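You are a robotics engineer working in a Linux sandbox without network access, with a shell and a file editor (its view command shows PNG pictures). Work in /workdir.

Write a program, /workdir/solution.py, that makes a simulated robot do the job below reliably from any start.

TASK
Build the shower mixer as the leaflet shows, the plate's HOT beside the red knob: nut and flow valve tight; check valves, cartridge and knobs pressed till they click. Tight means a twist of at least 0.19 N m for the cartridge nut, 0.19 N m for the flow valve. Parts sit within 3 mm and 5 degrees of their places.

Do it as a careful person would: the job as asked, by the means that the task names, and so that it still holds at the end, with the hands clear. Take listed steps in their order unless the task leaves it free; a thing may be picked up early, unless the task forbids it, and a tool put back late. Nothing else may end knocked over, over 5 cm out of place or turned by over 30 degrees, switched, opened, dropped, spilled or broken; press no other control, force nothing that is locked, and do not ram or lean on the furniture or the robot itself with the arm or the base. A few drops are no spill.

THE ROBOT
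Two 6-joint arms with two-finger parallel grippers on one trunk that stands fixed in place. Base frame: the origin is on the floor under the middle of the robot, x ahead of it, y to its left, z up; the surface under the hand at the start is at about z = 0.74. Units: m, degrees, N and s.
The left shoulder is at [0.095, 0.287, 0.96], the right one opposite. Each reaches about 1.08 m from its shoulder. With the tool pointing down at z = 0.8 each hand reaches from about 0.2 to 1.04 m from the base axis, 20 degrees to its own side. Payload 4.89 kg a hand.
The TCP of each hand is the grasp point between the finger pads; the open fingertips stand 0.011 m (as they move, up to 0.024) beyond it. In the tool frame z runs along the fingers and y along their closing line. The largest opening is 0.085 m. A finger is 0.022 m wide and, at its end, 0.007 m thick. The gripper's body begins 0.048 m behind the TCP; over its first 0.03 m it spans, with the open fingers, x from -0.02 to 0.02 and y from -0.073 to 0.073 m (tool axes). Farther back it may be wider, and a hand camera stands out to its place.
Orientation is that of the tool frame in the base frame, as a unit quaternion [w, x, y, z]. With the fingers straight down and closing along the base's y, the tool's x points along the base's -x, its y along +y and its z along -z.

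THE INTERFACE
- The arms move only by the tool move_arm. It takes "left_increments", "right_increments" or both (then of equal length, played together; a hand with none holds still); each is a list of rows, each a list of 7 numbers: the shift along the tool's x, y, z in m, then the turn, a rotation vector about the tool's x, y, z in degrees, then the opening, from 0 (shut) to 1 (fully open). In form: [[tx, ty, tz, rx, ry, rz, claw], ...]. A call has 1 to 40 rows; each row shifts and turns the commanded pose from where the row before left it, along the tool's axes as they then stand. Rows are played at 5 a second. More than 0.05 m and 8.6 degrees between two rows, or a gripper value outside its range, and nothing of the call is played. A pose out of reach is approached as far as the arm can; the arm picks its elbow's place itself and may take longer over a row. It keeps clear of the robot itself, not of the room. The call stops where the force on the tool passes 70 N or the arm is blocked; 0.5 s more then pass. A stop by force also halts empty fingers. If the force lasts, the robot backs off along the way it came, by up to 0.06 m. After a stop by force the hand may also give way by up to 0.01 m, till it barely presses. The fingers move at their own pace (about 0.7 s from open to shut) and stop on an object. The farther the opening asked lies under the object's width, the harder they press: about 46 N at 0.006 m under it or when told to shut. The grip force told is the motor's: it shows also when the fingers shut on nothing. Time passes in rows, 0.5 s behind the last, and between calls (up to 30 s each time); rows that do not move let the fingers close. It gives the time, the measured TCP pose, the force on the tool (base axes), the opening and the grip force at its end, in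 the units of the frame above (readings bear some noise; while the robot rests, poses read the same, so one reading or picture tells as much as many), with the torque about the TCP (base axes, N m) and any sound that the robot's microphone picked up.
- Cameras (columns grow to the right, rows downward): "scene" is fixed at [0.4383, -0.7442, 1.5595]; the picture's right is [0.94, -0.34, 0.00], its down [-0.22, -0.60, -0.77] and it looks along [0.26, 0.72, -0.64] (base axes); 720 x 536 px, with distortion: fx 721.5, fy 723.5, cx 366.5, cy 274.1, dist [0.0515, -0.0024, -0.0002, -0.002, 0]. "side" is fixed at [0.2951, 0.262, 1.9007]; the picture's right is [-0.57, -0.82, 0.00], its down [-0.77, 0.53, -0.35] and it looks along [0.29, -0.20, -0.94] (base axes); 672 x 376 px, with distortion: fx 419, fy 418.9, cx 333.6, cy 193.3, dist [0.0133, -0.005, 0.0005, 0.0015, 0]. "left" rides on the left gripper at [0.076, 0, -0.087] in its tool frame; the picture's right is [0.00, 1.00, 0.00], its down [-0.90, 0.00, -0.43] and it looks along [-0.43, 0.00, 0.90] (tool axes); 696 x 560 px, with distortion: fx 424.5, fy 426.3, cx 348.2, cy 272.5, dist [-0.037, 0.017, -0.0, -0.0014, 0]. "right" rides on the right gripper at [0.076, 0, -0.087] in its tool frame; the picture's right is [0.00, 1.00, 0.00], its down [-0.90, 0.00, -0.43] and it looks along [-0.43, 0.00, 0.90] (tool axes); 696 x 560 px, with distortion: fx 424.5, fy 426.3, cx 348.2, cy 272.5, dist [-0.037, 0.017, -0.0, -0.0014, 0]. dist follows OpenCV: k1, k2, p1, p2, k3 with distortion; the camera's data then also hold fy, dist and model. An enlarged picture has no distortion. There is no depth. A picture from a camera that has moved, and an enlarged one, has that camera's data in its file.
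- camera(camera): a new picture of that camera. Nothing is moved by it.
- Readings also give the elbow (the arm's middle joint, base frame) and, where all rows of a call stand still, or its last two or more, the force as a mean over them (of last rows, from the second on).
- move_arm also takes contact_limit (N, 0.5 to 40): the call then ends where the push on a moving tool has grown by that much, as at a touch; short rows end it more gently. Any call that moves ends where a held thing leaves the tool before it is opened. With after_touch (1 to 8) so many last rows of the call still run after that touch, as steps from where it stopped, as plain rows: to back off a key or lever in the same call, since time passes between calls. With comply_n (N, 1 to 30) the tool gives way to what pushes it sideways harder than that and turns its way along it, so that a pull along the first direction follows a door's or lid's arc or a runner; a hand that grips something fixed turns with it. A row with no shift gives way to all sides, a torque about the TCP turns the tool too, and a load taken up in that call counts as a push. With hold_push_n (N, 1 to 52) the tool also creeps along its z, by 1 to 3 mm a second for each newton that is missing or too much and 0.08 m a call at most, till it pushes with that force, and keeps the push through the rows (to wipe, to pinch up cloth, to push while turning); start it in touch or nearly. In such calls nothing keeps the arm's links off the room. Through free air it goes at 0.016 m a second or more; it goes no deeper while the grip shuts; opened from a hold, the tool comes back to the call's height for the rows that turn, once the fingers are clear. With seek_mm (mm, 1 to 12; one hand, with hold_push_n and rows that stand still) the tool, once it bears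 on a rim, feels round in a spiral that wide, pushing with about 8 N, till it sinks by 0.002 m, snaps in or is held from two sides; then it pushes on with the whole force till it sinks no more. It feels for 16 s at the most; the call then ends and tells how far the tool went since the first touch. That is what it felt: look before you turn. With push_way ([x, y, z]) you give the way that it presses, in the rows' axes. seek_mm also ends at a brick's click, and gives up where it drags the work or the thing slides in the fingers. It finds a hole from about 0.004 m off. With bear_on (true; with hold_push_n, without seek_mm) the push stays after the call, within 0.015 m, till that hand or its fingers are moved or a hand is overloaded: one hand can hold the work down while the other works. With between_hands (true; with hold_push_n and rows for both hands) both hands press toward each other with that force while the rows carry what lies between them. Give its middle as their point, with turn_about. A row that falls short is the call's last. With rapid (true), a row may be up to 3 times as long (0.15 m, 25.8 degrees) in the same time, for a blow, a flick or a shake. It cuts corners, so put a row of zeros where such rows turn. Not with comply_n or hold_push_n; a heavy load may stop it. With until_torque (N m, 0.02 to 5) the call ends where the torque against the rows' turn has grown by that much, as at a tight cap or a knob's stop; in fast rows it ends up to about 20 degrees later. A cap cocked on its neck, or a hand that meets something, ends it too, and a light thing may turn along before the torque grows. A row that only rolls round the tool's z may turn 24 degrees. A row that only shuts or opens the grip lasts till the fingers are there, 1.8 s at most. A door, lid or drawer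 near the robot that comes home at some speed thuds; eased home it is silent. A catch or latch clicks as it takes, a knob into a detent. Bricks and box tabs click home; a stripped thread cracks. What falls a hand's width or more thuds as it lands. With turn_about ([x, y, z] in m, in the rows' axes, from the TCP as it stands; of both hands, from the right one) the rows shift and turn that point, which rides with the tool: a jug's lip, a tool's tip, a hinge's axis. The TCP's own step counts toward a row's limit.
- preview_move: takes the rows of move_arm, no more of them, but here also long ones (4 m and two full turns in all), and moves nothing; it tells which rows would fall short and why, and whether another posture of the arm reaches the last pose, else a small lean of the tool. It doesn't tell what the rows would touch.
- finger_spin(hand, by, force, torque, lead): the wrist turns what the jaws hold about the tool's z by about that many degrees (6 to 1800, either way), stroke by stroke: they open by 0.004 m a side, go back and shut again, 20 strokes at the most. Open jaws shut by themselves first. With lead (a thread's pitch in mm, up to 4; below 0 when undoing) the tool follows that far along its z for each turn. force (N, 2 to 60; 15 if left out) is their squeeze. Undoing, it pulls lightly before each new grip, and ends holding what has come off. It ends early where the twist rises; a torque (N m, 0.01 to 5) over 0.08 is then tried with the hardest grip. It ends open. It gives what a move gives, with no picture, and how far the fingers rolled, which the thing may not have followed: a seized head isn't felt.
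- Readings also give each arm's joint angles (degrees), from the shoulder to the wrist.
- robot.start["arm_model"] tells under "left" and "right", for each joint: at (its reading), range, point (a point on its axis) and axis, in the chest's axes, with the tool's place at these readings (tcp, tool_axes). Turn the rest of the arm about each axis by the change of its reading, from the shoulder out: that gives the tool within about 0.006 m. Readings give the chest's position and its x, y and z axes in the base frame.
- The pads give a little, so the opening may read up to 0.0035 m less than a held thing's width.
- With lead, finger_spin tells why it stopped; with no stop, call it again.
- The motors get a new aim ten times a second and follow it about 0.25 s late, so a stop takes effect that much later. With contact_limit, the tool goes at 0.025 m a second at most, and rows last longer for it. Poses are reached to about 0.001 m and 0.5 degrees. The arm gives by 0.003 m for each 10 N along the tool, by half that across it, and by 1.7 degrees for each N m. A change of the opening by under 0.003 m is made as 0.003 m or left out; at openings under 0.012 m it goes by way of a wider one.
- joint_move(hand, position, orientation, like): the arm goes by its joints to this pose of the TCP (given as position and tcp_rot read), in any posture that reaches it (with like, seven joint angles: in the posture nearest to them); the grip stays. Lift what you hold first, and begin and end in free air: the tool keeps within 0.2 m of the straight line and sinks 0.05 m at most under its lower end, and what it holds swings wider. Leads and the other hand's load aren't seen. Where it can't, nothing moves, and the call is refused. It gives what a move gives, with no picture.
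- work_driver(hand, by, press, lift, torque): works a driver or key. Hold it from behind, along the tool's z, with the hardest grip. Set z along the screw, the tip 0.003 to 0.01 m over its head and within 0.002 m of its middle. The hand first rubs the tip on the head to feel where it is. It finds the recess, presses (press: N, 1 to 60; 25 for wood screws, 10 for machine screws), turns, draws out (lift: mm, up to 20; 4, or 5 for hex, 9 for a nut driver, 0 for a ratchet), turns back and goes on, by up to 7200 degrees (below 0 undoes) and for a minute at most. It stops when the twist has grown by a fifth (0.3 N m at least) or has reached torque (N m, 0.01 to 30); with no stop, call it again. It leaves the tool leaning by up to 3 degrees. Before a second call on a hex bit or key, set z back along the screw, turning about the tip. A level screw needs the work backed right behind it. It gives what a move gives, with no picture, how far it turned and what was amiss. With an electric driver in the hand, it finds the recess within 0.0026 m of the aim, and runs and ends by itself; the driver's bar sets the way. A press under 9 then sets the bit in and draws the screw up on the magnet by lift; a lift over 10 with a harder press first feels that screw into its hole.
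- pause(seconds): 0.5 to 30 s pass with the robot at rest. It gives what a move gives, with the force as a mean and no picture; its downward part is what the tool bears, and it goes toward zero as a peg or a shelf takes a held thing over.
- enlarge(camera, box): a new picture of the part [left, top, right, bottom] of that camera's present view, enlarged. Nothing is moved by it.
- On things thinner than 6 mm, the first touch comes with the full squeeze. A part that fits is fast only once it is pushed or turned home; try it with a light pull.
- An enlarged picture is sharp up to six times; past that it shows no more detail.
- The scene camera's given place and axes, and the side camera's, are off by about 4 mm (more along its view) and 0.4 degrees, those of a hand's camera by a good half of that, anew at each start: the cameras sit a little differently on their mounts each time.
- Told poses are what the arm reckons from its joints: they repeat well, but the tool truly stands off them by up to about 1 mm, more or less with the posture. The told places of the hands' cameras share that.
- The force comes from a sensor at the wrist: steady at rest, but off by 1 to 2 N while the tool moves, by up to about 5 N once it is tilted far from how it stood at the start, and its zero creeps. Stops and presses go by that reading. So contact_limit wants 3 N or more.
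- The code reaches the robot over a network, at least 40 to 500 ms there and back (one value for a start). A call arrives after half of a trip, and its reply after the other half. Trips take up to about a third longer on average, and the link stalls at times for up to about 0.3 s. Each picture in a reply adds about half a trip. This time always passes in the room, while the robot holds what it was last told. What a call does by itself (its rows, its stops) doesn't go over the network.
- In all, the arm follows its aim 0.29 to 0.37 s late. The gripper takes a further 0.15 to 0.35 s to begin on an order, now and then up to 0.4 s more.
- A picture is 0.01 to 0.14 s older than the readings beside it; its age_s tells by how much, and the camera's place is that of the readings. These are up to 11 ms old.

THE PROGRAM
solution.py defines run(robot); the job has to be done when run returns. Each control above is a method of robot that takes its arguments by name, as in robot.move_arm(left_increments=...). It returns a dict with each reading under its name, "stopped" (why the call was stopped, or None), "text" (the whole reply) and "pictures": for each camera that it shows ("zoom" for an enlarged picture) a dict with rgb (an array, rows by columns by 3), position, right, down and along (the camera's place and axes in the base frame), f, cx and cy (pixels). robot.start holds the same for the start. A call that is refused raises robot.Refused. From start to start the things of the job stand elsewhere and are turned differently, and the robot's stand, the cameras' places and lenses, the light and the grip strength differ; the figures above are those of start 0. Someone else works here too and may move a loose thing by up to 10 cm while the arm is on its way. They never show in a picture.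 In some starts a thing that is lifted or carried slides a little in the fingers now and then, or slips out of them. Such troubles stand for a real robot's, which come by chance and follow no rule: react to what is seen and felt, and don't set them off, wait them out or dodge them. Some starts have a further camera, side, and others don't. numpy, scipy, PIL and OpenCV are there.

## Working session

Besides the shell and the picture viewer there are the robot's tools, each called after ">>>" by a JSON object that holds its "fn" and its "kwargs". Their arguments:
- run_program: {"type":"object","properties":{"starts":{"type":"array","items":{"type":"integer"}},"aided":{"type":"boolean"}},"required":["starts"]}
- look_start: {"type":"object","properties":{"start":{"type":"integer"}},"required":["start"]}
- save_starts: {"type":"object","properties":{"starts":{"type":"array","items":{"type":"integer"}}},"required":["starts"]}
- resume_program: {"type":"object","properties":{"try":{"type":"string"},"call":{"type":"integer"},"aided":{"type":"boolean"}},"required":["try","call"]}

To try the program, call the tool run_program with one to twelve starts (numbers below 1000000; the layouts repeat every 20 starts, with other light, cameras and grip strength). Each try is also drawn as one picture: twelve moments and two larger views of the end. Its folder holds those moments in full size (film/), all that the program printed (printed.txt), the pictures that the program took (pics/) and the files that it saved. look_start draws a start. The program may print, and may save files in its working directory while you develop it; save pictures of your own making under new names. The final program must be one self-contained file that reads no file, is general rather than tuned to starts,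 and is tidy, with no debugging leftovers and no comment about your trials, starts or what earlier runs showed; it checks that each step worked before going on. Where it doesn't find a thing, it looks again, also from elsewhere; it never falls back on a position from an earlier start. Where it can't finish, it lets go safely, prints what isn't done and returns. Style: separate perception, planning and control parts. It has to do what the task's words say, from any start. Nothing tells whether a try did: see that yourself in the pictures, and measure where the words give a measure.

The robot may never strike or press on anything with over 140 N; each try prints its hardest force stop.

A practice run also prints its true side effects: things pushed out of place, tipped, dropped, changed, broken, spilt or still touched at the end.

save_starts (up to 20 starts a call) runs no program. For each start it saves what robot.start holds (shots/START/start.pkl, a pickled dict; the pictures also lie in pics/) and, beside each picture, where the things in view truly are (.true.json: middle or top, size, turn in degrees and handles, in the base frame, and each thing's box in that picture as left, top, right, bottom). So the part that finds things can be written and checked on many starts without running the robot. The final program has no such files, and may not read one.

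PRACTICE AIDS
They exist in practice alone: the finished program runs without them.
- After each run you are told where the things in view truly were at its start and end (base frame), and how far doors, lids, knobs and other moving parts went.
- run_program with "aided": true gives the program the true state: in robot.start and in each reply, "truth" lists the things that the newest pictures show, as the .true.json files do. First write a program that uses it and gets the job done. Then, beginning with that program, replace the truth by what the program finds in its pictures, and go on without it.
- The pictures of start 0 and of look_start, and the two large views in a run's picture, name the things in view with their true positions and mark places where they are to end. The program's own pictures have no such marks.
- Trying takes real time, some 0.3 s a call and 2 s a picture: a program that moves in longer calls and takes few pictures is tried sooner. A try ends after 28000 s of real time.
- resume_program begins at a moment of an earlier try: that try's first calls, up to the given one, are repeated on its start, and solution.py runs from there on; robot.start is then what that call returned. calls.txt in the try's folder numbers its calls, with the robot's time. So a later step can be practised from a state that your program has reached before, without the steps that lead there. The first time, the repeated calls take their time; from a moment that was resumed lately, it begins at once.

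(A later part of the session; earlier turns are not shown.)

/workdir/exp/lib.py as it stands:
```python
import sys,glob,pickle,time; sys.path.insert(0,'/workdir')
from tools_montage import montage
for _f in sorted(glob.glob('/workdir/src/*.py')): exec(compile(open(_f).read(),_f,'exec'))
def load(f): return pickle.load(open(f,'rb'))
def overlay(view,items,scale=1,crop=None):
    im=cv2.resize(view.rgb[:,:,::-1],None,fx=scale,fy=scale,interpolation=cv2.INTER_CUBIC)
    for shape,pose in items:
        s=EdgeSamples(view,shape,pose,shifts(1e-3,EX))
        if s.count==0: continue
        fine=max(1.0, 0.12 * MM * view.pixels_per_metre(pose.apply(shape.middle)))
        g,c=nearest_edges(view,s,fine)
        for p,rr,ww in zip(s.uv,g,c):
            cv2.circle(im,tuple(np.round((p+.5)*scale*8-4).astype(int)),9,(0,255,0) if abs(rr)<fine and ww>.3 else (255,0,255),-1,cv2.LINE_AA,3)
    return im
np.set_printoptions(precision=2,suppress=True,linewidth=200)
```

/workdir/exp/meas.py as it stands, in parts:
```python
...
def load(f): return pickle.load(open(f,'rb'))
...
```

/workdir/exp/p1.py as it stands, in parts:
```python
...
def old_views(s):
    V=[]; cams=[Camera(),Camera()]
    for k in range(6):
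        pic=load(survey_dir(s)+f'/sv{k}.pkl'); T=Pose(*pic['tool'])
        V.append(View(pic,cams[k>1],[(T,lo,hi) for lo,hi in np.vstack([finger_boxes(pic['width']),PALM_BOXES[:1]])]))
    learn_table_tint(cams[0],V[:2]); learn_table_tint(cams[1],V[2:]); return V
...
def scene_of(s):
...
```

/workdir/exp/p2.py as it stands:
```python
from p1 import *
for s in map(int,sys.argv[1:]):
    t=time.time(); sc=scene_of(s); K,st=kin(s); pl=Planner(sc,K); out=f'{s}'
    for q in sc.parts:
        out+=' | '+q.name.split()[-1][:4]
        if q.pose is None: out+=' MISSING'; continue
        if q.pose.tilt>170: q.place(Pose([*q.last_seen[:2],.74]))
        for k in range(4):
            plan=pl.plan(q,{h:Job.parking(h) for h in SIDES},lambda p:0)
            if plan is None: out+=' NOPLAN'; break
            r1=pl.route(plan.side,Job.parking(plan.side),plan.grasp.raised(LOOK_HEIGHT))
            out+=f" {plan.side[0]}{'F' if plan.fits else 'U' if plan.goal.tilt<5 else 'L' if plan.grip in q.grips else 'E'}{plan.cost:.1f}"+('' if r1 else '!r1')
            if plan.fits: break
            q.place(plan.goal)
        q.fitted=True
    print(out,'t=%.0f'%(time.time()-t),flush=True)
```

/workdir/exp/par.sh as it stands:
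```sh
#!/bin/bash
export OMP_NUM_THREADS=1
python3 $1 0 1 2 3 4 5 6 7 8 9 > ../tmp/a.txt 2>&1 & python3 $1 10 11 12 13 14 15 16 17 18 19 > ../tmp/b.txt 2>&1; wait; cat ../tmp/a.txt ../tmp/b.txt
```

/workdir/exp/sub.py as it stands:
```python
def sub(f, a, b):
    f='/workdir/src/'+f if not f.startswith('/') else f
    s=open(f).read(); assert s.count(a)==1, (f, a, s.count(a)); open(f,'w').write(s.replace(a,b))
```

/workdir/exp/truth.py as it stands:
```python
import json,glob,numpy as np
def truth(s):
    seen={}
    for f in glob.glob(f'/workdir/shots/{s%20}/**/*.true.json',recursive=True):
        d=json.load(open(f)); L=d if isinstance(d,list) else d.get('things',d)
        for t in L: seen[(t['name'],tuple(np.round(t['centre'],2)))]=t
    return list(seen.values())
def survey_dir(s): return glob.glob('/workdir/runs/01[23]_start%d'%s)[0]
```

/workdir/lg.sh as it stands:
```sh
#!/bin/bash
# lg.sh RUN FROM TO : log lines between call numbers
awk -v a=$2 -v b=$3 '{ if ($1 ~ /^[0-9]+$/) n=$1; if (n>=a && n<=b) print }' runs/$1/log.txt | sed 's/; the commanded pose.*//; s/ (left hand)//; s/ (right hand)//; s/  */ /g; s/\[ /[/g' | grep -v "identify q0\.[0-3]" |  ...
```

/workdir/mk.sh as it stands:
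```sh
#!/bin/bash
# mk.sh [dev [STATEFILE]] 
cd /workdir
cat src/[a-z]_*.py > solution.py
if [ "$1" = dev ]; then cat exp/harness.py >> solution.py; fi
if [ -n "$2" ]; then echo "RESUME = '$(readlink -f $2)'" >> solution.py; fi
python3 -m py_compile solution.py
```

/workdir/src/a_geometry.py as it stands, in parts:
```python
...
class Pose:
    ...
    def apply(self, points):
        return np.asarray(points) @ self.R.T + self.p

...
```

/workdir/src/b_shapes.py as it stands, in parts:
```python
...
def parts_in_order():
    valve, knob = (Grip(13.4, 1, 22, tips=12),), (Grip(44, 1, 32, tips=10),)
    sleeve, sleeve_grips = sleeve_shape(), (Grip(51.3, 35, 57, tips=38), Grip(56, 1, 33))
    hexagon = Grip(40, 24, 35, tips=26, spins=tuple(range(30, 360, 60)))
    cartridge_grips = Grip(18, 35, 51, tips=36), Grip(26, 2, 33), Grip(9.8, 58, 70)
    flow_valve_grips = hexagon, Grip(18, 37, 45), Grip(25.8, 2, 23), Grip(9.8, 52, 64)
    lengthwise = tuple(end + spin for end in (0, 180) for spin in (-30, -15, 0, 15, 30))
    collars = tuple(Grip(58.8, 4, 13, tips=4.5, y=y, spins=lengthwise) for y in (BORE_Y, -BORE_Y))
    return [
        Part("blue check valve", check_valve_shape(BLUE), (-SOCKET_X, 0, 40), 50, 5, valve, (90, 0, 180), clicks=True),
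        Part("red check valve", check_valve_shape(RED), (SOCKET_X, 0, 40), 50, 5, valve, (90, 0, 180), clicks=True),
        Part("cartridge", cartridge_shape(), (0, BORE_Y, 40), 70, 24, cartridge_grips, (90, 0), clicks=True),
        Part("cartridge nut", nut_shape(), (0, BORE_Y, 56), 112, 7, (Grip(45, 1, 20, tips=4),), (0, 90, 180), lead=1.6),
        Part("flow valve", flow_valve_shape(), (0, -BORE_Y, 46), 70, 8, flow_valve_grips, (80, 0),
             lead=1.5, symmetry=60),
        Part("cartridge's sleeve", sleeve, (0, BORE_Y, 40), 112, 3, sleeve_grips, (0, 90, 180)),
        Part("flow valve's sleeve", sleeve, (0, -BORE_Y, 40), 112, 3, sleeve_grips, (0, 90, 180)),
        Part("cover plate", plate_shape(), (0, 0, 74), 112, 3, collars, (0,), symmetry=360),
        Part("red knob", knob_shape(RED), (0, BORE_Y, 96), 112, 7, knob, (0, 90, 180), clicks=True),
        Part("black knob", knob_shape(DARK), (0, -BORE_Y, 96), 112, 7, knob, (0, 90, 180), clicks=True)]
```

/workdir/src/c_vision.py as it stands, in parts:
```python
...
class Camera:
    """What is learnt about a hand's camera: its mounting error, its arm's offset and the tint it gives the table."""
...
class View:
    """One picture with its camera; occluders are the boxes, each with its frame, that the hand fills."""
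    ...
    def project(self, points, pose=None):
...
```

View /workdir/runs/024_start48/film.png

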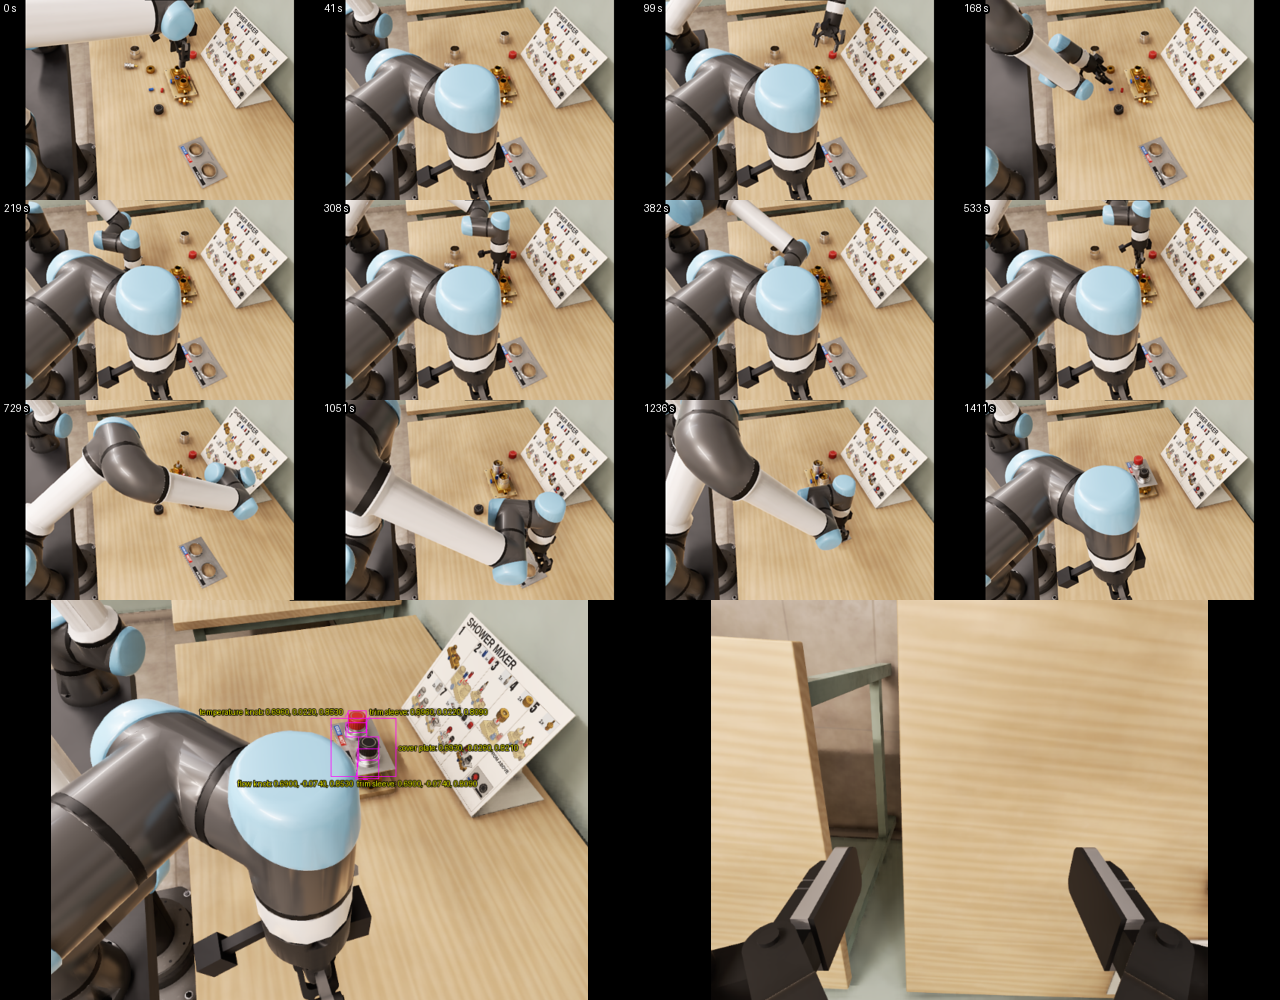

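```bash
cd /workdir && for r in runs/024_*; do echo "$r snaps: $(grep -c -E "heard.*(snap|click)" $r/log.txt) tight: $(grep -c 'twist at the wrist rose' $r/log.txt) other: $(grep -o "heard[^]]*" $r/log.txt | sed 's/[0-9.]//g' | sort | uniq -c | tr '\n' ';') $(tail -1 $r/log.txt)"; done; ls runs/024_start48 | grep -v -E "^(f0|v0|state|exam)"; cat runs/024_start48/printed.txt; ls *.png tmp/*leaf* 2>/dev/null | head -20
```

```text
runs/024_start40 snaps: 5 tight: 2 other:       5 heard: snap'; end real 1741 cpu 137
runs/024_start41 snaps: 5 tight: 2 other:       5 heard: snap'; end real 2037 cpu 157
runs/024_start42 snaps: 5 tight: 2 other:       5 heard: snap'; end real 2034 cpu 151
runs/024_start43 snaps: 5 tight: 2 other:       5 heard: snap'; end real 1954 cpu 154
runs/024_start44 snaps: 5 tight: 2 other:       5 heard: snap'; end real 1859 cpu 133
runs/024_start45 snaps: 5 tight: 2 other:       5 heard: snap'; end real 2105 cpu 159
runs/024_start46 snaps: 5 tight: 2 other:       5 heard: snap'; end real 2152 cpu 160
runs/024_start47 snaps: 5 tight: 2 other:       5 heard: snap'; end real 2142 cpu 153
runs/024_start48 snaps: 5 tight: 2 other:       5 heard: snap'; end real 2433 cpu 182
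runs/024_start49 snaps: 5 tight: 2 other:       5 heard: snap'; end real 2246 cpu 173
calls.txt
film
film.png
log.txt
pics
printed.txt
solution.py
[321] cover plate: it slid in the fingers
[340] cover plate: the fingers closed to 0 mm instead of 59 mm
[359] cover plate: it slid in the fingers
[436] black knob: fitted
```

```bash
cd /workdir/exp && cat > lf.py <<'E'
from p1 import *
import glob
tiles=[]
for s in range(20):
    sc=scene_of(s); st=load(f'/workdir/shots/{s}/start.pkl')
    best=None
    V=old_views(s)+[View(st['pictures'][k],Camera()) for k in st['pictures']]
    yy,zz=np.meshgrid(np.linspace(.21,-.21,380),np.linspace(.297,0,268))
    P=sc.leaflet.apply(np.stack([0*yy,yy,zz],-1))
    def sco(v):
        uv=v.project(P); ok=((uv>0)&(uv<v.size)).all(-1)
        return ok.mean()**4*cv2.contourArea(uv[[0,0,-1,-1],[0,-1,-1,0]].astype(np.float32))
    v=max(V,key=sco)
    tiles.append(cv2.remap(np.ascontiguousarray(v.rgb),v.project(P).astype(np.float32),None,cv2.INTER_CUBIC))
cv2.imwrite('/workdir/tmp/leaflets_all.png',np.vstack([np.hstack(tiles[k:k+4]) for k in range(0,20,4)])[:,:,::-1])
E
python3 lf.py; cd ..; ls runs/00[1-3]*/pics | head -30; ls runs/024_start48/f0* | tail -4
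```

```text
runs/024_start48/f0406_065_body_shift.jpg
runs/024_start48/f0418_066_identify.jpg
runs/024_start48/f0426_067_fit_in_hand.jpg
runs/024_start48/f0427_068_body_shift.jpgls: cannot access 'runs/00[1-3]*/pics': No such file or directory
```

View /workdir/tmp/leaflets_all.png

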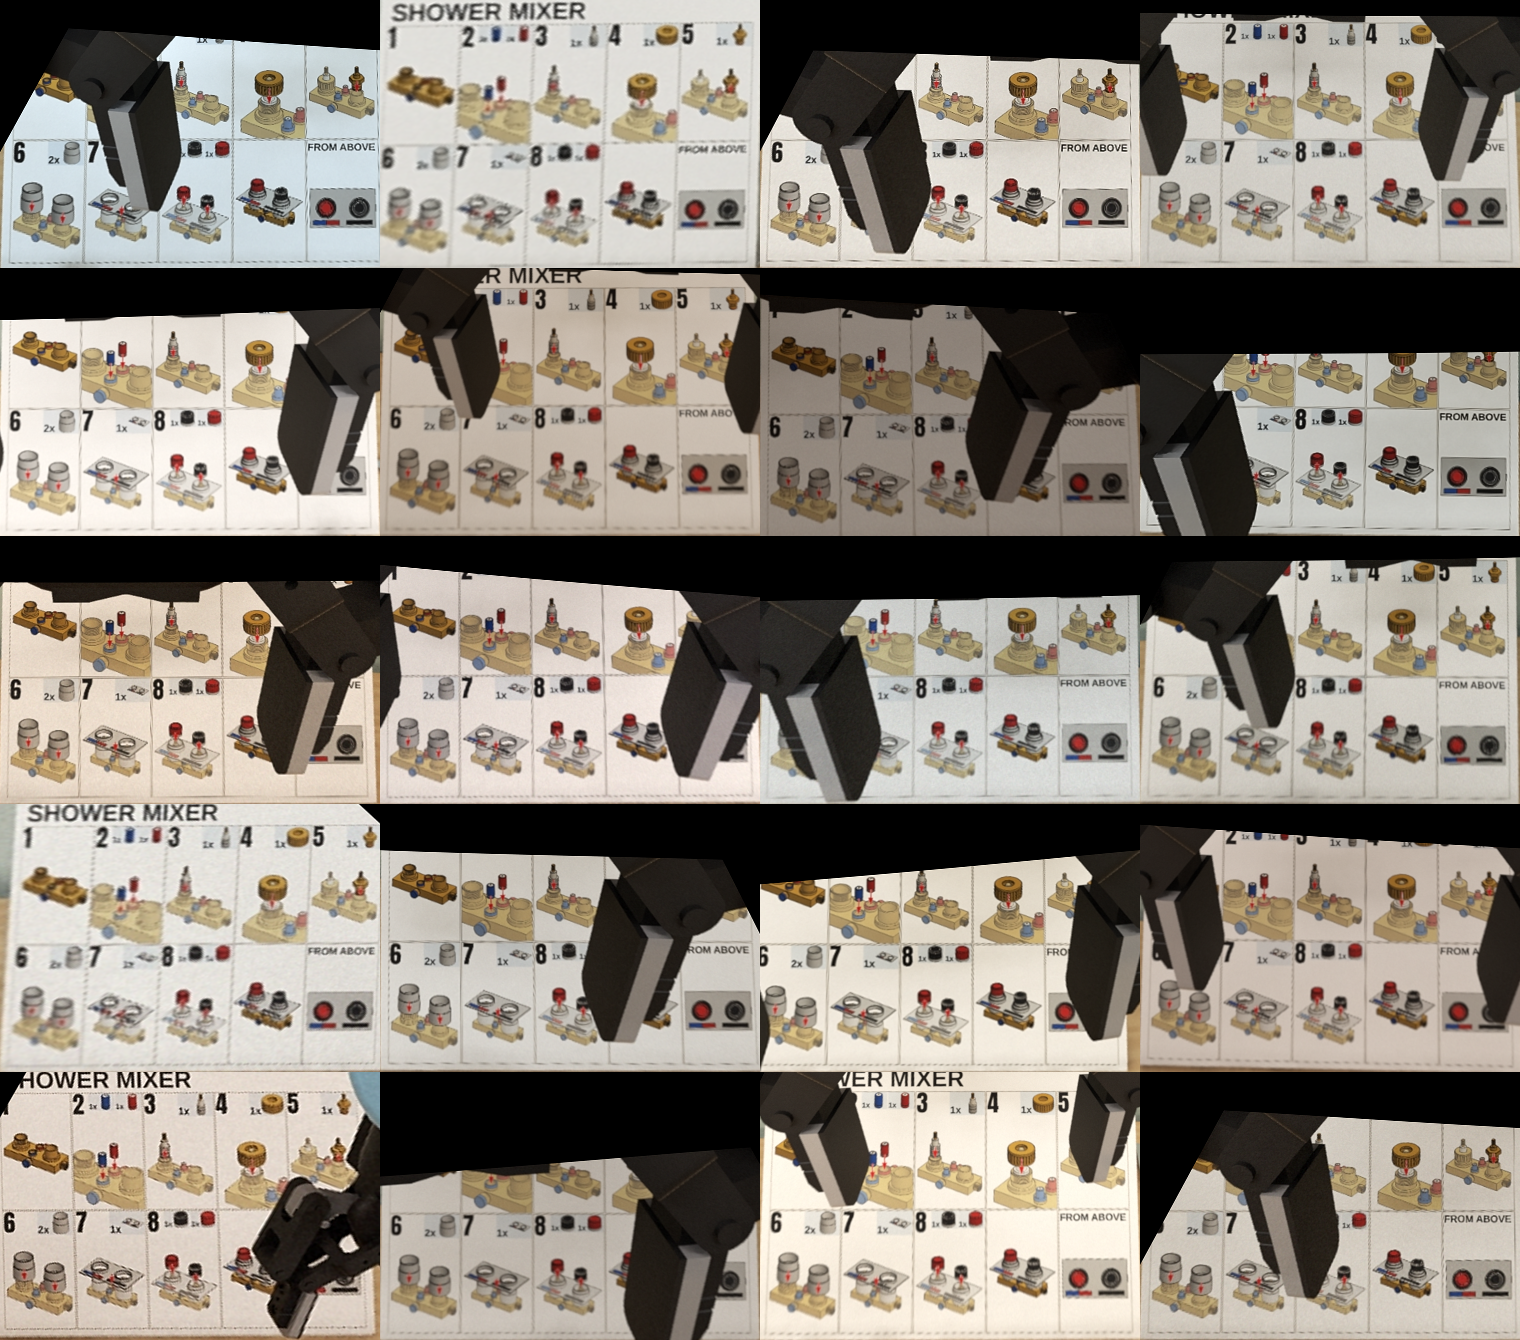

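```bash
cd /workdir && ./lg.sh 024_start48 312 384 190 | grep -v "wait<open" | cut -c1-190; echo; ./lg.sh 024_start45 320 332 190| grep -v "wait<open"
```

```text
312 1046s l travel<park<use incr=14 p[399.3 619.4 1100.7] y0 t0 F[0.3 -0.4 0.4] w85.2 
313 1051s r travel<approach<handle incr=20 p[633.6 -497.1 853.1] y7 t0 F[0.1 0.1 0.5] w84.8 
 fit f0315_052_identify q0.77 [629.6 -451.2 740. ] y7 t0.0 moved[1.9 -1.7 0. ] 0.0deg 77 64 77 64
 plan cover plate at [629.6 -451.2 740. ] y7 t0.0: right cost0.3 fits=True grip58.8 grasp [635.8 -498.8 763.7] y7 t0 goal [693.1 -26.2 814. ] y-4 t0.0 cpu0.4
317 1058s r take<handle<fit incr=2 p[635.5 -498.8 853.3] y7 t0 F[-0.8 0.4 1.5] w72.8 
318 1063s r feel<take<handle incr=24 limi=4.0 p[636.2 -498.8 763.7] y7 t0 F[-0.3 -0.3 1.7] w72.8 
320 1067s r wait<grasp<take incr=2 p[636.2 -498.8 763.7] y7 t0 F[-0.5 -0.6 1.1] w58.8 
321 1070s r travel<insert<handle incr=38 p[650. -391.6 804.6] y5 t0 F[-0.4 -0.8 0.4] w38.0 @ 11: the held thing left the tool
>>> cover plate: it slid in the fingers
322 1072s r wait<back_off<fit incr=4 p[650.1 -391.5 804.6] y5 t0 F[-0.3 -0.8 0.7] w0.0 
323 1074s r rise<back_off<fit incr=5 p[650.2 -391.2 864.1] y5 t0 F[0. 0.1 0.2] w0.0 
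324 1076s r travel<tour<examine incr=3 p[649.9 -391.2 907.8] y5 t0 F[-0.1 -0.1 -0.6] w0.0 
325 1080s r travel<tour<examine incr=5 p[615.4 -392.8 948.1] y3 t5 F[0.4 -0.3 0.2] w85.2 
327 1085s r travel<tour<examine incr=16 p[619.1 -258.2 897. ] y-77 t30 F[1.1 -2. -0.1] w85.2 
329 1092s r travel<tour<examine incr=29 p[632.4 -527.1 893.3] y83 t30 F[-1.5 1.5 1.1] w85.2 
331 1103s r travel<tour<visit incr=16 p[600.6 -390.3 938.8] y3 t5 F[0.4 -0.5 1. ] w85.2 
 fit f0332_053_identify q0.79 [639.4 -388.8 740. ] y6 t0.0 moved[0.2 0.1 0. ] 0.1deg 79 66 80 67 80 67 80 67 80 67 80 67
 EXAMINE 323 cover plate near [650.1 -391.5 805.1] -> [639.4 -388.8 740. ] y6 t0.0 table=True cpu11
 plan cover plate at [639.4 -388.8 740. ] y6 t0.0: right cost0.3 fits=True grip58.8 grasp [644.2 -436.6 763.7] y6 t0 goal [693.1 -26.2 814. ] y-4 t0.0 cpu0.4
333 1112s r travel<approach<handle incr=7 p[644.1 -436. 857.8] y6 t0 F[0.1 0. 1.6] w85.2 
 fit f0335_054_identify q0.77 [639.3 -388.6 740. ] y6 t0.0 moved[-0.1 0.2 0. ] 0.0deg 77 64 77 64
 plan cover plate at [639.3 -388.6 740. ] y6 t0.0: right cost0.3 fits=True grip58.8 grasp [644.1 -436.4 763.7] y6 t0 goal [693.1 -26.2 814. ] y-4 t0.0 cpu0.4
337 1118s r take<handle<fit incr=2 p[644. -436.2 856.8] y6 t0 F[-0.3 0.3 1.1] w73.2 
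338 1124s r feel<take<handle incr=25 limi=4.0 p[644. -436.3 763.5] y6 t0 F[-0.8 0. 1.5] w73.2 
340 1127s r wait<grasp<take incr=2 p[644. -436.3 763.6] y6 t0 F[-0.7 -0.5 1.4] w0.0 
>>> cover plate: the fingers closed to 0 mm instead of 59 mm
341 1129s r rise<back_off<fit incr=5 p[643.6 -436.3 824.2] y6 t0 F[-0.5 -0.2 0.6] w0.0 
342 1131s r travel<tour<examine incr=4 p[643.3 -436.2 907.4] y6 t0 F[-0.7 0.4 0.8] w0.0 
343 1133s r travel<tour<examine incr=5 p[608.3 -434.2 947.3] y-1 t5 F[-0.1 -0.2 0.4] w85.2 
345 1138s r travel<tour<examine incr=16 p[624.3 -300.8 897.9] y-82 t30 F[0.4 -1.9 0.6] w85.2 
347 1146s r travel<tour<examine incr=29 p[616.7 -569.7 892.8] y78 t30 F[-1.3 1.7 0.5] w85.2 
349 1156s r travel<tour<visit incr=20 p[569.3 -314.6 937.2] y12 t6 F[0.1 -0.6 0.8] w85.2 
 fit f0350_055_identify q0.80 [607.6 -306.8 740. ] y8 t0.0 moved[-0.1 0.1 0. ] 0.4deg 80 67 80 67 80 67 80 67 80 67 80 67
 EXAMINE 341 cover plate near [644. -436.3 764.1] -> [607.6 -306.8 740. ] y8 t0.0 table=True cpu9
 plan cover plate at [607.6 -306.8 740. ] y8 t0.0: right cost0.3 fits=True grip58.8 grasp [614.2 -354.4 763.7] y8 t0 goal [693.1 -26.2 814. ] y-4 t0.0 cpu0.4
351 1164s r travel<approach<handle incr=6 p[614.7 -354.2 876.8] y8 t0 F[-0.8 0.7 0.9] w85.2 
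 fit f0353_056_identify q0.76 [607.7 -306.6 740. ] y8 t0.0 moved[0.1 0.2 0. ] 0.0deg 76 62 76 62
 plan cover plate at [607.7 -306.6 740. ] y8 t0.0: right cost0.3 fits=True grip58.8 grasp [614.3 -354.2 763.7] y8 t0 goal [693.1 -26.2 814. ] y-4 t0.0 cpu0.4
355 1170s r take<handle<fit incr=2 p[614.5 -354.2 876.8] y8 t0 F[-0.9 0.5 1. ] w73.2 
356 1177s r feel<take<handle incr=30 limi=4.0 p[614.7 -354.1 763.5] y8 t0 F[0.1 0.5 0.8] w73.2 
358 1181s r wait<grasp<take incr=2 p[614.6 -354.1 763.6] y8 t0 F[-0.4 0. 0.9] w58.8 
359 1184s r travel<insert<handle incr=31 p[675.6 -312.7 816.5] y5 t0 F[-0.6 -0.6 0.5] w41.2 @ 9: the held thing left the tool
>>> cover plate: it slid in the fingers
360 1186s r wait<back_off<fit incr=4 p[675.7 -312.5 816.6] y5 t0 F[-0.4 -0.4 0.3] w0.0 
361 1188s r rise<back_off<fit incr=5 p[675.6 -312.6 876.3] y5 t0 F[0. 0. -0.3] w0.0 
362 1190s r travel<tour<examine incr=2 p[675.2 -312.7 907.5] y5 t0 F[0.1 0. 0.4] w0.0 
363 1192s r travel<tour<examine incr=5 p[640.4 -318.4 947.8] y10 t5 F[0.5 0.1 0.3] w85.2 
365 1197s r travel<tour<examine incr=16 p[628.7 -183.9 897.4] y-70 t30 F[0.3 -1.6 0.1] w85.2 
367 1204s r travel<tour<examine incr=29 p[674.4 -450.1 893. ] y90 t29 F[-1.5 1.7 0.9] w85.2 
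369 1214s r travel<tour<visit incr=15 p[606.4 -293.8 939. ] y13 t5 F[0.1 0. 0. ] w85.2 
 fit f0370_057_identify q0.81 [644.3 -284.6 740. ] y7 t0.0 moved[-0.4 0.5 0. ] 0.4deg 81 67 82 68 81 68 82 68 81 68 49 41
 EXAMINE 361 cover plate near [675.7 -312.5 817.1] -> [644.3 -284.6 740. ] y7 t0.0 table=True cpu10
 plan cover plate at [644.3 -284.6 740. ] y7 t0.0: right cost0.3 fits=True grip58.8 grasp [649.9 -332.3 763.7] y7 t0 goal [693.1 -26.2 814. ] y-4 t0.0 cpu0.4
371 1222s r travel<approach<handle incr=6 p[649.3 -332.1 877.9] y7 t0 F[-1. 0.1 0.8] w85.2 
 fit f0373_058_identify q0.79 [644.2 -284.5 740. ] y7 t0.0 moved[0. -0. 0.] 0.0deg 79 66 79 66
 plan cover plate at [644.2 -284.5 740. ] y7 t0.0: right cost0.3 fits=True grip58.8 grasp [649.8 -332.2 763.7] y7 t0 goal [693.1 -26.2 814. ] y-4 t0.0 cpu0.4
375 1228s r take<handle<fit incr=2 p[649.2 -332.1 878.1] y7 t0 F[-0.5 -0.1 1. ] w73.2 
376 1236s r feel<take<handle incr=30 limi=4.0 p[649.5 -332.4 761.3] y7 t0 F[0. -0.4 0.9] w73.2 
378 1239s r wait<grasp<take incr=2 p[649.5 -332.3 762. ] y7 t0 F[-0.5 -0.5 1.9] w58.8 
379 1246s r travel<insert<handle incr=27 p[689. -73.3 900.1] y-4 t0 F[-0.3 -0.7 -0.8] w58.8 
380 1248s r feel<insert<handle incr=6 limi=4.0 p[690.2 -73.8 882.3] y-4 t0 F[-0.6 -0.3 -0.6] w58.8 
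 fit f0381_059_fit_in_hand q0.84 [693.4 -26. 860.1] y-4 t0.4 moved[-0.1 -0. -0.8] 0.2deg 
 fit f0382_060_body_shift q0.86 [693.2 -26.3 739.8] y-4 t0.0 moved[0. -0.1 -0.2] 0.0deg 
383 1252s r feel<insert<handle incr=3 limi=4.0 p[689.9 -74.5 876.2] y-4 t0 F[-0.2 0.1 -0.3] w58.8 
384 1257s r feel<engage<insert incr=23 limi=4.0 p[689.4 -74.5 836. ] y-4 t0 F[0.5 -0.4 1.4] w58.8 @ 22: touch

320 966s r take<handle<fit incr=2 p[784.1 -337.9 848. ] y-14 t0 F[0.2 0.3 0.2] w73.2 
321 971s r feel<take<handle incr=23 limi=4.0 p[784.9 -337.3 764.5] y-14 t0 F[-0.3 0.2 0.7] w73.2 
323 974s r wait<grasp<take incr=2 p[784.9 -337.4 764.7] y-14 t0 F[-0.7 0.3 1.5] w58.4 
324 977s r travel<insert<handle incr=39 p[757.4 -227.5 818.6] y27 t0 F[0.4 0.3 0. ] w13.7 @ 12: the held thing left the tool
>>> cover plate: it slid in the fingers
325 979s r wait<back_off<fit incr=4 p[757.5 -227.5 818.5] y27 t0 F[0.3 0.5 0. ] w0.0 
326 981s r rise<back_off<fit incr=5 p[757.3 -227.6 878.6] y27 t0 F[0.5 0.2 -0.7] w0.0 
327 982s r travel<tour<examine incr=2 p[757.4 -227.7 907.6] y27 t0 F[1. 0.4 -0.1] w0.0 
328 984s r travel<tour<examine incr=5 p[723.2 -236.5 948.2] y16 t5 F[0.1 0.1 0. ] w85.2 
330 989s r travel<tour<examine incr=16 p[698.6 -103.4 897.4] y-65 t30 F[-1.4 -1.4 -0.3] w85.2 
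332 996s r travel<tour<examine incr=29 p[770.4 -363.8 892.9] y96 t30 F[1. 3.2 1.3] w85.2 
```

```bash
cd /workdir && for r in runs/0{1,2}*_start*; do [ -f $r/log.txt ] && awk -v r=${r#runs/} '/^===/{p=$2" "$3} /left the tool|it slipped|it slid/{ if ($1 ~ /^[0-9]/) {match($0,/@ [0-9]+/); at=substr($0,RSTART,RLENGTH); match($0,/incr=[0-9]+/); print r, p, $1, $4, substr($0,RSTART,RLENGTH), at}}' $r/log.txt; done | cut -c1-110; cat runs/0{1,2}*_start*/log.txt | grep -c "=== cover"
```

```text
014_start0 cartridge call 216 travel<insert<handle incr=9 @ 9
015_start10 cover plate 317 travel<insert<handle incr=33 @ 7
015_start10 cover plate 334 travel<put_down<put_aside incr=22 @ 5
015_start4 cartridge call 151 travel<insert<handle incr=24 @ 17
015_start4 flow valve 224 travel<insert<handle incr=14 @ 8
015_start5 cover plate 364 travel<put_down<put_aside incr=24 @ 8
016_start15 cartridge call 165 travel<put_down<handle incr=21 @ 7
018_start17 cartridge call 164 travel<insert<handle incr=27 @ 16
018_start17 black knob 632 insert<handle<fit incr=27 @ 18
018_start2 cover plate 429 travel<insert<handle incr=6 @ 5
022_start25 red check 111 travel<put_down<handle incr=40 @ 8
022_start25 cartridge call 186 travel<put_down<handle incr=12 @ 5
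022_start26 cartridge nut 224 travel<insert<handle incr=31 @ 9
022_start26 red knob 537 travel<put_down<handle incr=21 @ 14
022_start26 black knob 580 insert<handle<fit incr=24 @ 14
023_start28 red check 128 travel<put_down<handle incr=21 @ 17
023_start28 red check 129 rise<back_off<fit incr=5 @ 1
023_start31 cartridge nut 362 travel<set_aside<back_off incr=32 @ 4
023_start32 blue check 51 travel<put_down<handle incr=40 @ 5
024_start45 cover plate 324 travel<insert<handle incr=39 @ 12
024_start48 cover plate 321 travel<insert<handle incr=38 @ 11
024_start48 cover plate 359 travel<insert<handle incr=31 @ 9
024_start49 red check 143 travel<insert<handle incr=20 @ 7
024_start49 cartridge nut 242 travel<insert<handle incr=23 @ 10
39
```

```bash
cd /workdir/exp && python3 - <<'E'
from sub import sub
sub('b_shapes.py','tips=4.5, y=y','tips=3.6, y=y')
E
cd .. && ./mk.sh && (cd exp; ./par.sh p2.py 2>&1 | grep -o "plat[^|]*" | tr '\n' ' '); ./mk.sh dev
```

```text
plat rF0.4  plat rF1.1  plat rF1.3  plat rF1.2  plat rF0.4  plat rF1.1  plat rU7.5 lF1.2  plat rU8.4 lF1.1  plat rF0.3  plat rF0.4  plat rF2.1  plat rF1.1  plat rF0.9  plat rF0.4  plat rF0.7  plat rF0.3  plat rU8.8 lF0.3  plat rF1.3  plat rF0.4  plat rF0.9  
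```

>>> {"fn": "run_program", "kwargs": {"starts": [50,51,52,53,54,55,56,57,58,59]}}

```text
start 50: the program ran to its end; ended at 1162 s after 364 calls; force stops 0; side effects: none; picture: runs/025_start50/film.png
truly, at the start (base frame, m): trim sleeve middle [0.724, 0.203, 0.769], turned 26.0 degrees; trim sleeve middle [0.832, 0.38, 0.769], turned 54.0 degrees; cover plate middle [0.952, -0.238, 0.747], turned 115.0 degrees; red check valve middle [0.591, 0.098, 0.747], turned -71.0 degrees; blue check valve middle [0.62, -0.161, 0.747], turned 146.0 degrees; thermostat cartridge middle [0.856, 0.079, 0.753], turned 117.0 degrees; cartridge nut middle [0.683, 0.316, 0.751], turned 69.0 degrees; flow valve middle [0.775, -0.143, 0.759], turned 70.0 degrees; temperature knob middle [0.769, 0.284, 0.757], turned -103.0 degrees; flow knob middle [0.758, -0.216, 0.757], turned -99.0 degrees
truly, at the end (base frame, m): trim sleeve middle [0.722, -0.011, 0.809], turned 7.0 degrees; trim sleeve middle [0.724, 0.086, 0.809], turned 61.0 degrees; cover plate middle [0.723, 0.038, 0.821], turned -91.0 degrees; red check valve middle [0.74, 0.037, 0.792], turned -33.0 degrees; blue check valve middle [0.706, 0.038, 0.792], turned -178.0 degrees; thermostat cartridge middle [0.723, 0.085, 0.816], turned -35.0 degrees; cartridge nut middle [0.723, 0.085, 0.807], turned 24.0 degrees; flow valve middle [0.722, -0.011, 0.819], turned 92.0 degrees; temperature knob middle [0.724, 0.085, 0.853], turned -85.0 degrees; flow knob middle [0.722, -0.011, 0.853], turned -81.0 degrees
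[361] black knob: fitted

start 51: the program ran to its end; ended at 1212 s after 373 calls; force stops 0; side effects: none; picture: runs/025_start51/film.png
truly, at the start (base frame, m): trim sleeve middle [0.718, 0.251, 0.769], turned 41.0 degrees; trim sleeve middle [0.655, 0.395, 0.769], turned 20.0 degrees; cover plate middle [0.824, -0.321, 0.747], turned 92.0 degrees; red check valve middle [0.513, 0.033, 0.747], turned 8.0 degrees; blue check valve middle [0.711, -0.229, 0.747], turned 83.0 degrees; thermostat cartridge middle [0.593, 0.098, 0.753], turned -58.0 degrees; cartridge nut middle [0.574, 0.333, 0.751], turned -169.0 degrees; flow valve middle [0.628, -0.093, 0.759], turned 65.0 degrees; temperature knob middle [0.783, 0.158, 0.757], turned -78.0 degrees; flow knob middle [0.67, -0.31, 0.757], turned 4.0 degrees
truly, at the end (base frame, m): trim sleeve middle [0.675, -0.012, 0.809], turned 19.0 degrees; trim sleeve middle [0.676, 0.084, 0.809], turned 20.0 degrees; cover plate middle [0.675, 0.037, 0.821], turned -91.0 degrees; red check valve middle [0.693, 0.036, 0.792], turned 1.0 degrees; blue check valve middle [0.659, 0.036, 0.792], turned 92.0 degrees; thermostat cartridge middle [0.677, 0.084, 0.816], turned -42.0 degrees; cartridge nut middle [0.677, 0.084, 0.807], turned 132.0 degrees; flow valve middle [0.675, -0.012, 0.819], turned 92.0 degrees; temperature knob middle [0.677, 0.084, 0.853], turned -69.0 degrees; flow knob middle [0.675, -0.012, 0.853], turned 10.0 degrees
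[296] cover plate: the fingers met something on their way down
[370] black knob: fitted

start 52: the program ran to its end; ended at 1094 s after 365 calls; force stops 0; side effects: none; picture: runs/025_start52/film.png
truly, at the start (base frame, m): trim sleeve middle [0.669, 0.081, 0.769], turned -128.0 degrees; trim sleeve middle [0.693, 0.182, 0.769], turned 2.0 degrees; cover plate middle [0.866, -0.235, 0.747], turned -111.0 degrees; red check valve middle [0.556, 0.22, 0.747], turned -117.0 degrees; blue check valve middle [0.594, -0.079, 0.747], turned 83.0 degrees; thermostat cartridge middle [0.576, 0.083, 0.753], turned 174.0 degrees; cartridge nut middle [0.784, 0.33, 0.751], turned -81.0 degrees; flow valve middle [0.798, -0.069, 0.759], turned -23.0 degrees; temperature knob middle [0.895, 0.239, 0.757], turned -165.0 degrees; flow knob middle [0.719, -0.17, 0.757], turned -84.0 degrees
truly, at the end (base frame, m): trim sleeve middle [0.811, 0.033, 0.809], turned -94.0 degrees; trim sleeve middle [0.809, 0.13, 0.809], turned 27.0 degrees; cover plate middle [0.81, 0.082, 0.821], turned -89.0 degrees; red check valve middle [0.827, 0.082, 0.792], turned -151.0 degrees; blue check valve middle [0.793, 0.082, 0.792], turned 16.0 degrees; thermostat cartridge middle [0.809, 0.13, 0.816], turned 34.0 degrees; cartridge nut middle [0.809, 0.13, 0.807], turned -133.0 degrees; flow valve middle [0.811, 0.034, 0.819], turned 93.0 degrees; temperature knob middle [0.809, 0.13, 0.853], turned -175.0 degrees; flow knob middle [0.811, 0.034, 0.853], turned -37.0 degrees
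[70] blue check valve: the fingers closed to 0 mm instead of 13 mm
[362] black knob: fitted

start 53: the program ran to its end; ended at 1171 s after 352 calls; force stops 0; side effects: none; picture: runs/025_start53/film.png
truly, at the start (base frame, m): trim sleeve middle [0.777, 0.284, 0.769], turned -62.0 degrees; trim sleeve middle [0.534, 0.135, 0.769], turned -130.0 degrees; cover plate middle [0.672, -0.435, 0.747], turned -43.0 degrees; red check valve middle [0.703, 0.113, 0.747], turned -56.0 degrees; blue check valve middle [0.593, -0.047, 0.747], turned 176.0 degrees; thermostat cartridge middle [0.694, -0.101, 0.753], turned 104.0 degrees; cartridge nut middle [0.819, 0.176, 0.751], turned 89.0 degrees; flow valve middle [0.761, -0.272, 0.759], turned 44.0 degrees; temperature knob middle [0.901, 0.267, 0.757], turned 34.0 degrees; flow knob middle [0.653, -0.241, 0.757], turned -138.0 degrees; leaflet middle [0.99, -0.117, 0.873], turned -87.0 degrees
truly, at the end (base frame, m): trim sleeve middle [0.778, -0.115, 0.809], turned -77.0 degrees; trim sleeve middle [0.795, -0.02, 0.809], turned -160.0 degrees; cover plate middle [0.786, -0.067, 0.821], turned -100.0 degrees; red check valve middle [0.803, -0.07, 0.792], turned 36.0 degrees; blue check valve middle [0.769, -0.064, 0.792], turned 171.0 degrees; thermostat cartridge middle [0.795, -0.02, 0.816], turned 67.0 degrees; cartridge nut middle [0.794, -0.02, 0.807], turned 51.0 degrees; flow valve middle [0.778, -0.115, 0.819], turned 143.0 degrees; temperature knob middle [0.795, -0.02, 0.853], turned 38.0 degrees; flow knob middle [0.778, -0.115, 0.853], turned -120.0 degrees
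[349] black knob: fitted

start 54: the program ran to its end; ended at 1274 s after 381 calls; force stops 0; side effects: none; picture: runs/025_start54/film.png
truly, at the start (base frame, m): trim sleeve middle [0.64, 0.188, 0.769], turned -105.0 degrees; trim sleeve middle [0.684, 0.275, 0.769], turned -118.0 degrees; cover plate middle [0.798, -0.373, 0.747], turned -159.0 degrees; red check valve middle [0.673, 0.1, 0.747], turned 178.0 degrees; blue check valve middle [0.707, -0.069, 0.747], turned -117.0 degrees; thermostat cartridge middle [0.831, -0.071, 0.753], turned -26.0 degrees; cartridge nut middle [0.645, 0.356, 0.751], turned -104.0 degrees; flow valve middle [0.644, -0.069, 0.773], turned -115.0 degrees; temperature knob middle [0.872, 0.214, 0.757], turned 108.0 degrees; flow knob middle [0.705, -0.21, 0.757], turned -76.0 degrees
truly, at the end (base frame, m): trim sleeve middle [0.799, 0.015, 0.809], turned -83.0 degrees; trim sleeve middle [0.804, 0.111, 0.809], turned -111.0 degrees; cover plate middle [0.802, 0.063, 0.821], turned -93.0 degrees; red check valve middle [0.818, 0.062, 0.792], turned -130.0 degrees; blue check valve middle [0.784, 0.064, 0.792], turned -148.0 degrees; thermostat cartridge middle [0.805, 0.111, 0.816], turned -146.0 degrees; cartridge nut middle [0.804, 0.111, 0.807], turned -130.0 degrees; flow valve middle [0.798, 0.015, 0.819], turned -92.0 degrees; temperature knob middle [0.805, 0.111, 0.853], turned 79.0 degrees; flow knob middle [0.798, 0.015, 0.853], turned -84.0 degrees
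[378] black knob: fitted

start 55: the program ran to its end; ended at 1029 s after 373 calls; force stops 0; side effects: none; picture: runs/025_start55/film.png
truly, at the start (base frame, m): trim sleeve middle [0.665, 0.195, 0.769], turned -105.0 degrees; trim sleeve middle [0.633, 0.298, 0.769], turned 40.0 degrees; cover plate middle [0.749, -0.278, 0.747], turned -66.0 degrees; red check valve middle [0.517, 0.037, 0.747], turned 141.0 degrees; blue check valve middle [0.471, -0.125, 0.747], turned -35.0 degrees; thermostat cartridge middle [0.444, -0.021, 0.753], turned 4.0 degrees; cartridge nut middle [0.567, 0.206, 0.751], turned -43.0 degrees; flow valve middle [0.541, -0.203, 0.759], turned 122.0 degrees; temperature knob middle [0.759, 0.259, 0.757], turned -119.0 degrees; flow knob middle [0.529, -0.291, 0.757], turned -23.0 degrees; leaflet middle [0.951, 0.042, 0.873], turned -84.0 degrees
truly, at the end (base frame, m): trim sleeve middle [0.658, -0.04, 0.809], turned -123.0 degrees; trim sleeve middle [0.652, 0.056, 0.809], turned 19.0 degrees; cover plate middle [0.654, 0.008, 0.821], turned -86.0 degrees; red check valve middle [0.671, 0.01, 0.792], turned 127.0 degrees; blue check valve middle [0.637, 0.007, 0.792], turned 41.0 degrees; thermostat cartridge middle [0.651, 0.056, 0.816], turned 4.0 degrees; cartridge nut middle [0.651, 0.056, 0.807], turned -76.0 degrees; flow valve middle [0.658, -0.04, 0.819], turned 96.0 degrees; temperature knob middle [0.651, 0.056, 0.853], turned -132.0 degrees; flow knob middle [0.658, -0.04, 0.853], turned -20.0 degrees
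[144] cartridge: the fingers closed to 0 mm instead of 26 mm
[370] black knob: fitted

start 56: the program ran to its end; ended at 1122 s after 370 calls; force stops 0; side effects: none; picture: runs/025_start56/film.png
truly, at the start (base frame, m): trim sleeve middle [0.593, 0.166, 0.769], turned 106.0 degrees; trim sleeve middle [0.784, 0.389, 0.769], turned 86.0 degrees; cover plate middle [0.955, -0.028, 0.747], turned -72.0 degrees; red check valve middle [0.628, 0.335, 0.747], turned -175.0 degrees; blue check valve middle [0.683, 0.079, 0.747], turned -67.0 degrees; thermostat cartridge middle [0.68, 0.391, 0.753], turned -104.0 degrees; cartridge nut middle [0.73, 0.561, 0.751], turned 5.0 degrees; flow valve middle [0.841, -0.005, 0.773], turned -80.0 degrees; temperature knob middle [0.801, 0.493, 0.757], turned 39.0 degrees; flow knob middle [0.77, 0.013, 0.757], turned -44.0 degrees
truly, at the end (base frame, m): trim sleeve middle [0.793, 0.246, 0.809], turned 143.0 degrees; trim sleeve middle [0.805, 0.15, 0.809], turned 94.0 degrees; cover plate middle [0.799, 0.198, 0.821], turned -83.0 degrees; red check valve middle [0.816, 0.2, 0.792], turned 175.0 degrees; blue check valve middle [0.782, 0.196, 0.792], turned 96.0 degrees; thermostat cartridge middle [0.793, 0.246, 0.816], turned 69.0 degrees; cartridge nut middle [0.793, 0.246, 0.807], turned -71.0 degrees; flow valve middle [0.805, 0.151, 0.819], turned -81.0 degrees; temperature knob middle [0.793, 0.246, 0.853], turned 47.0 degrees; flow knob middle [0.805, 0.151, 0.853], turned 1.0 degrees
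[367] black knob: fitted

start 57: the program ran to its end; ended at 1182 s after 412 calls; force stops 0; side effects: none; picture: runs/025_start57/film.png
truly, at the start (base frame, m): trim sleeve middle [0.605, -0.154, 0.769], turned 78.0 degrees; trim sleeve middle [0.771, 0.196, 0.769], turned 177.0 degrees; cover plate middle [0.867, -0.534, 0.747], turned 85.0 degrees; red check valve middle [0.697, -0.09, 0.747], turned -39.0 degrees; blue check valve middle [0.632, -0.22, 0.747], turned -56.0 degrees; thermostat cartridge middle [0.721, -0.01, 0.753], turned -144.0 degrees; cartridge nut middle [0.72, 0.091, 0.751], turned -117.0 degrees; flow valve middle [0.75, -0.364, 0.759], turned -96.0 degrees; temperature knob middle [0.925, -0.071, 0.757], turned -95.0 degrees; flow knob middle [0.602, -0.34, 0.757], turned 51.0 degrees
truly, at the end (base frame, m): trim sleeve middle [0.79, -0.224, 0.809], turned 71.0 degrees; trim sleeve middle [0.807, -0.129, 0.809], turned 161.0 degrees; cover plate middle [0.798, -0.176, 0.821], turned -100.0 degrees; red check valve middle [0.815, -0.18, 0.792], turned -43.0 degrees; blue check valve middle [0.781, -0.174, 0.792], turned -156.0 degrees; thermostat cartridge middle [0.807, -0.13, 0.816], turned -22.0 degrees; cartridge nut middle [0.807, -0.13, 0.807], turned -80.0 degrees; flow valve middle [0.789, -0.224, 0.819], turned 27.0 degrees; temperature knob middle [0.808, -0.129, 0.853], turned -88.0 degrees; flow knob middle [0.789, -0.224, 0.853], turned 41.0 degrees
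[410] black knob: fitted

start 58: the program ran to its end; ended at 1509 s after 498 calls; force stops 0; side effects: none; picture: runs/025_start58/film.png
truly, at the start (base frame, m): trim sleeve middle [0.679, 0.256, 0.769], turned 95.0 degrees; trim sleeve middle [0.524, 0.091, 0.769], turned 107.0 degrees; cover plate middle [0.891, -0.314, 0.747], turned -23.0 degrees; red check valve middle [0.464, -0.098, 0.747], turned 155.0 degrees; blue check valve middle [0.528, -0.034, 0.747], turned 97.0 degrees; thermostat cartridge middle [0.616, 0.165, 0.753], turned -133.0 degrees; cartridge nut middle [0.511, 0.194, 0.751], turned -154.0 degrees; flow valve middle [0.688, -0.286, 0.759], turned 33.0 degrees; temperature knob middle [0.704, 0.136, 0.757], turned -3.0 degrees; flow knob middle [0.459, -0.212, 0.757], turned 16.0 degrees; leaflet middle [0.855, 0.046, 0.873], turned -96.0 degrees
truly, at the end (base frame, m): trim sleeve middle [0.653, 0.004, 0.809], turned 83.0 degrees; trim sleeve middle [0.649, -0.092, 0.809], turned 88.0 degrees; cover plate middle [0.651, -0.045, 0.821], turned -93.0 degrees; red check valve middle [0.668, -0.045, 0.792], turned 175.0 degrees; blue check valve middle [0.634, -0.044, 0.792], turned 79.0 degrees; thermostat cartridge middle [0.653, 0.003, 0.816], turned 15.0 degrees; cartridge nut middle [0.653, 0.003, 0.807], turned -96.0 degrees; flow valve middle [0.649, -0.093, 0.819], turned 90.0 degrees; temperature knob middle [0.653, 0.003, 0.853], turned -24.0 degrees; flow knob middle [0.649, -0.093, 0.853], turned 12.0 degrees
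[66] blue check valve: it slipped out of the fingers
[163] cartridge: it slipped out of the fingers
[201] cartridge: it will not go in as it is held
[248] cartridge nut: the hand met something
[307] cartridge nut: it slid in the fingers
[495] black knob: fitted

start 59: the program ran to its end; ended at 1053 s after 361 calls; force stops 0; side effects: none; picture: runs/025_start59/film.png
truly, at the start (base frame, m): trim sleeve middle [0.523, 0.052, 0.769], turned -86.0 degrees; trim sleeve middle [0.702, 0.4, 0.769], turned 76.0 degrees; cover plate middle [0.909, -0.186, 0.747], turned -83.0 degrees; red check valve middle [0.74, 0.28, 0.747], turned -52.0 degrees; blue check valve middle [0.672, -0.055, 0.747], turned 176.0 degrees; thermostat cartridge middle [0.605, 0.057, 0.753], turned -65.0 degrees; cartridge nut middle [0.441, 0.237, 0.751], turned -14.0 degrees; flow valve middle [0.762, -0.058, 0.773], turned -70.0 degrees; temperature knob middle [0.674, 0.314, 0.757], turned -73.0 degrees; flow knob middle [0.684, -0.162, 0.757], turned -87.0 degrees
truly, at the end (base frame, m): trim sleeve middle [0.742, 0.046, 0.809], turned -86.0 degrees; trim sleeve middle [0.723, 0.14, 0.809], turned 60.0 degrees; cover plate middle [0.733, 0.093, 0.821], turned -78.0 degrees; red check valve middle [0.749, 0.097, 0.792], turned 42.0 degrees; blue check valve middle [0.716, 0.09, 0.792], turned 161.0 degrees; thermostat cartridge middle [0.723, 0.14, 0.816], turned 116.0 degrees; cartridge nut middle [0.723, 0.141, 0.807], turned -57.0 degrees; flow valve middle [0.742, 0.046, 0.819], turned -76.0 degrees; temperature knob middle [0.723, 0.14, 0.853], turned -91.0 degrees; flow knob middle [0.742, 0.046, 0.853], turned -80.0 degrees
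[358] black knob: fitted
```

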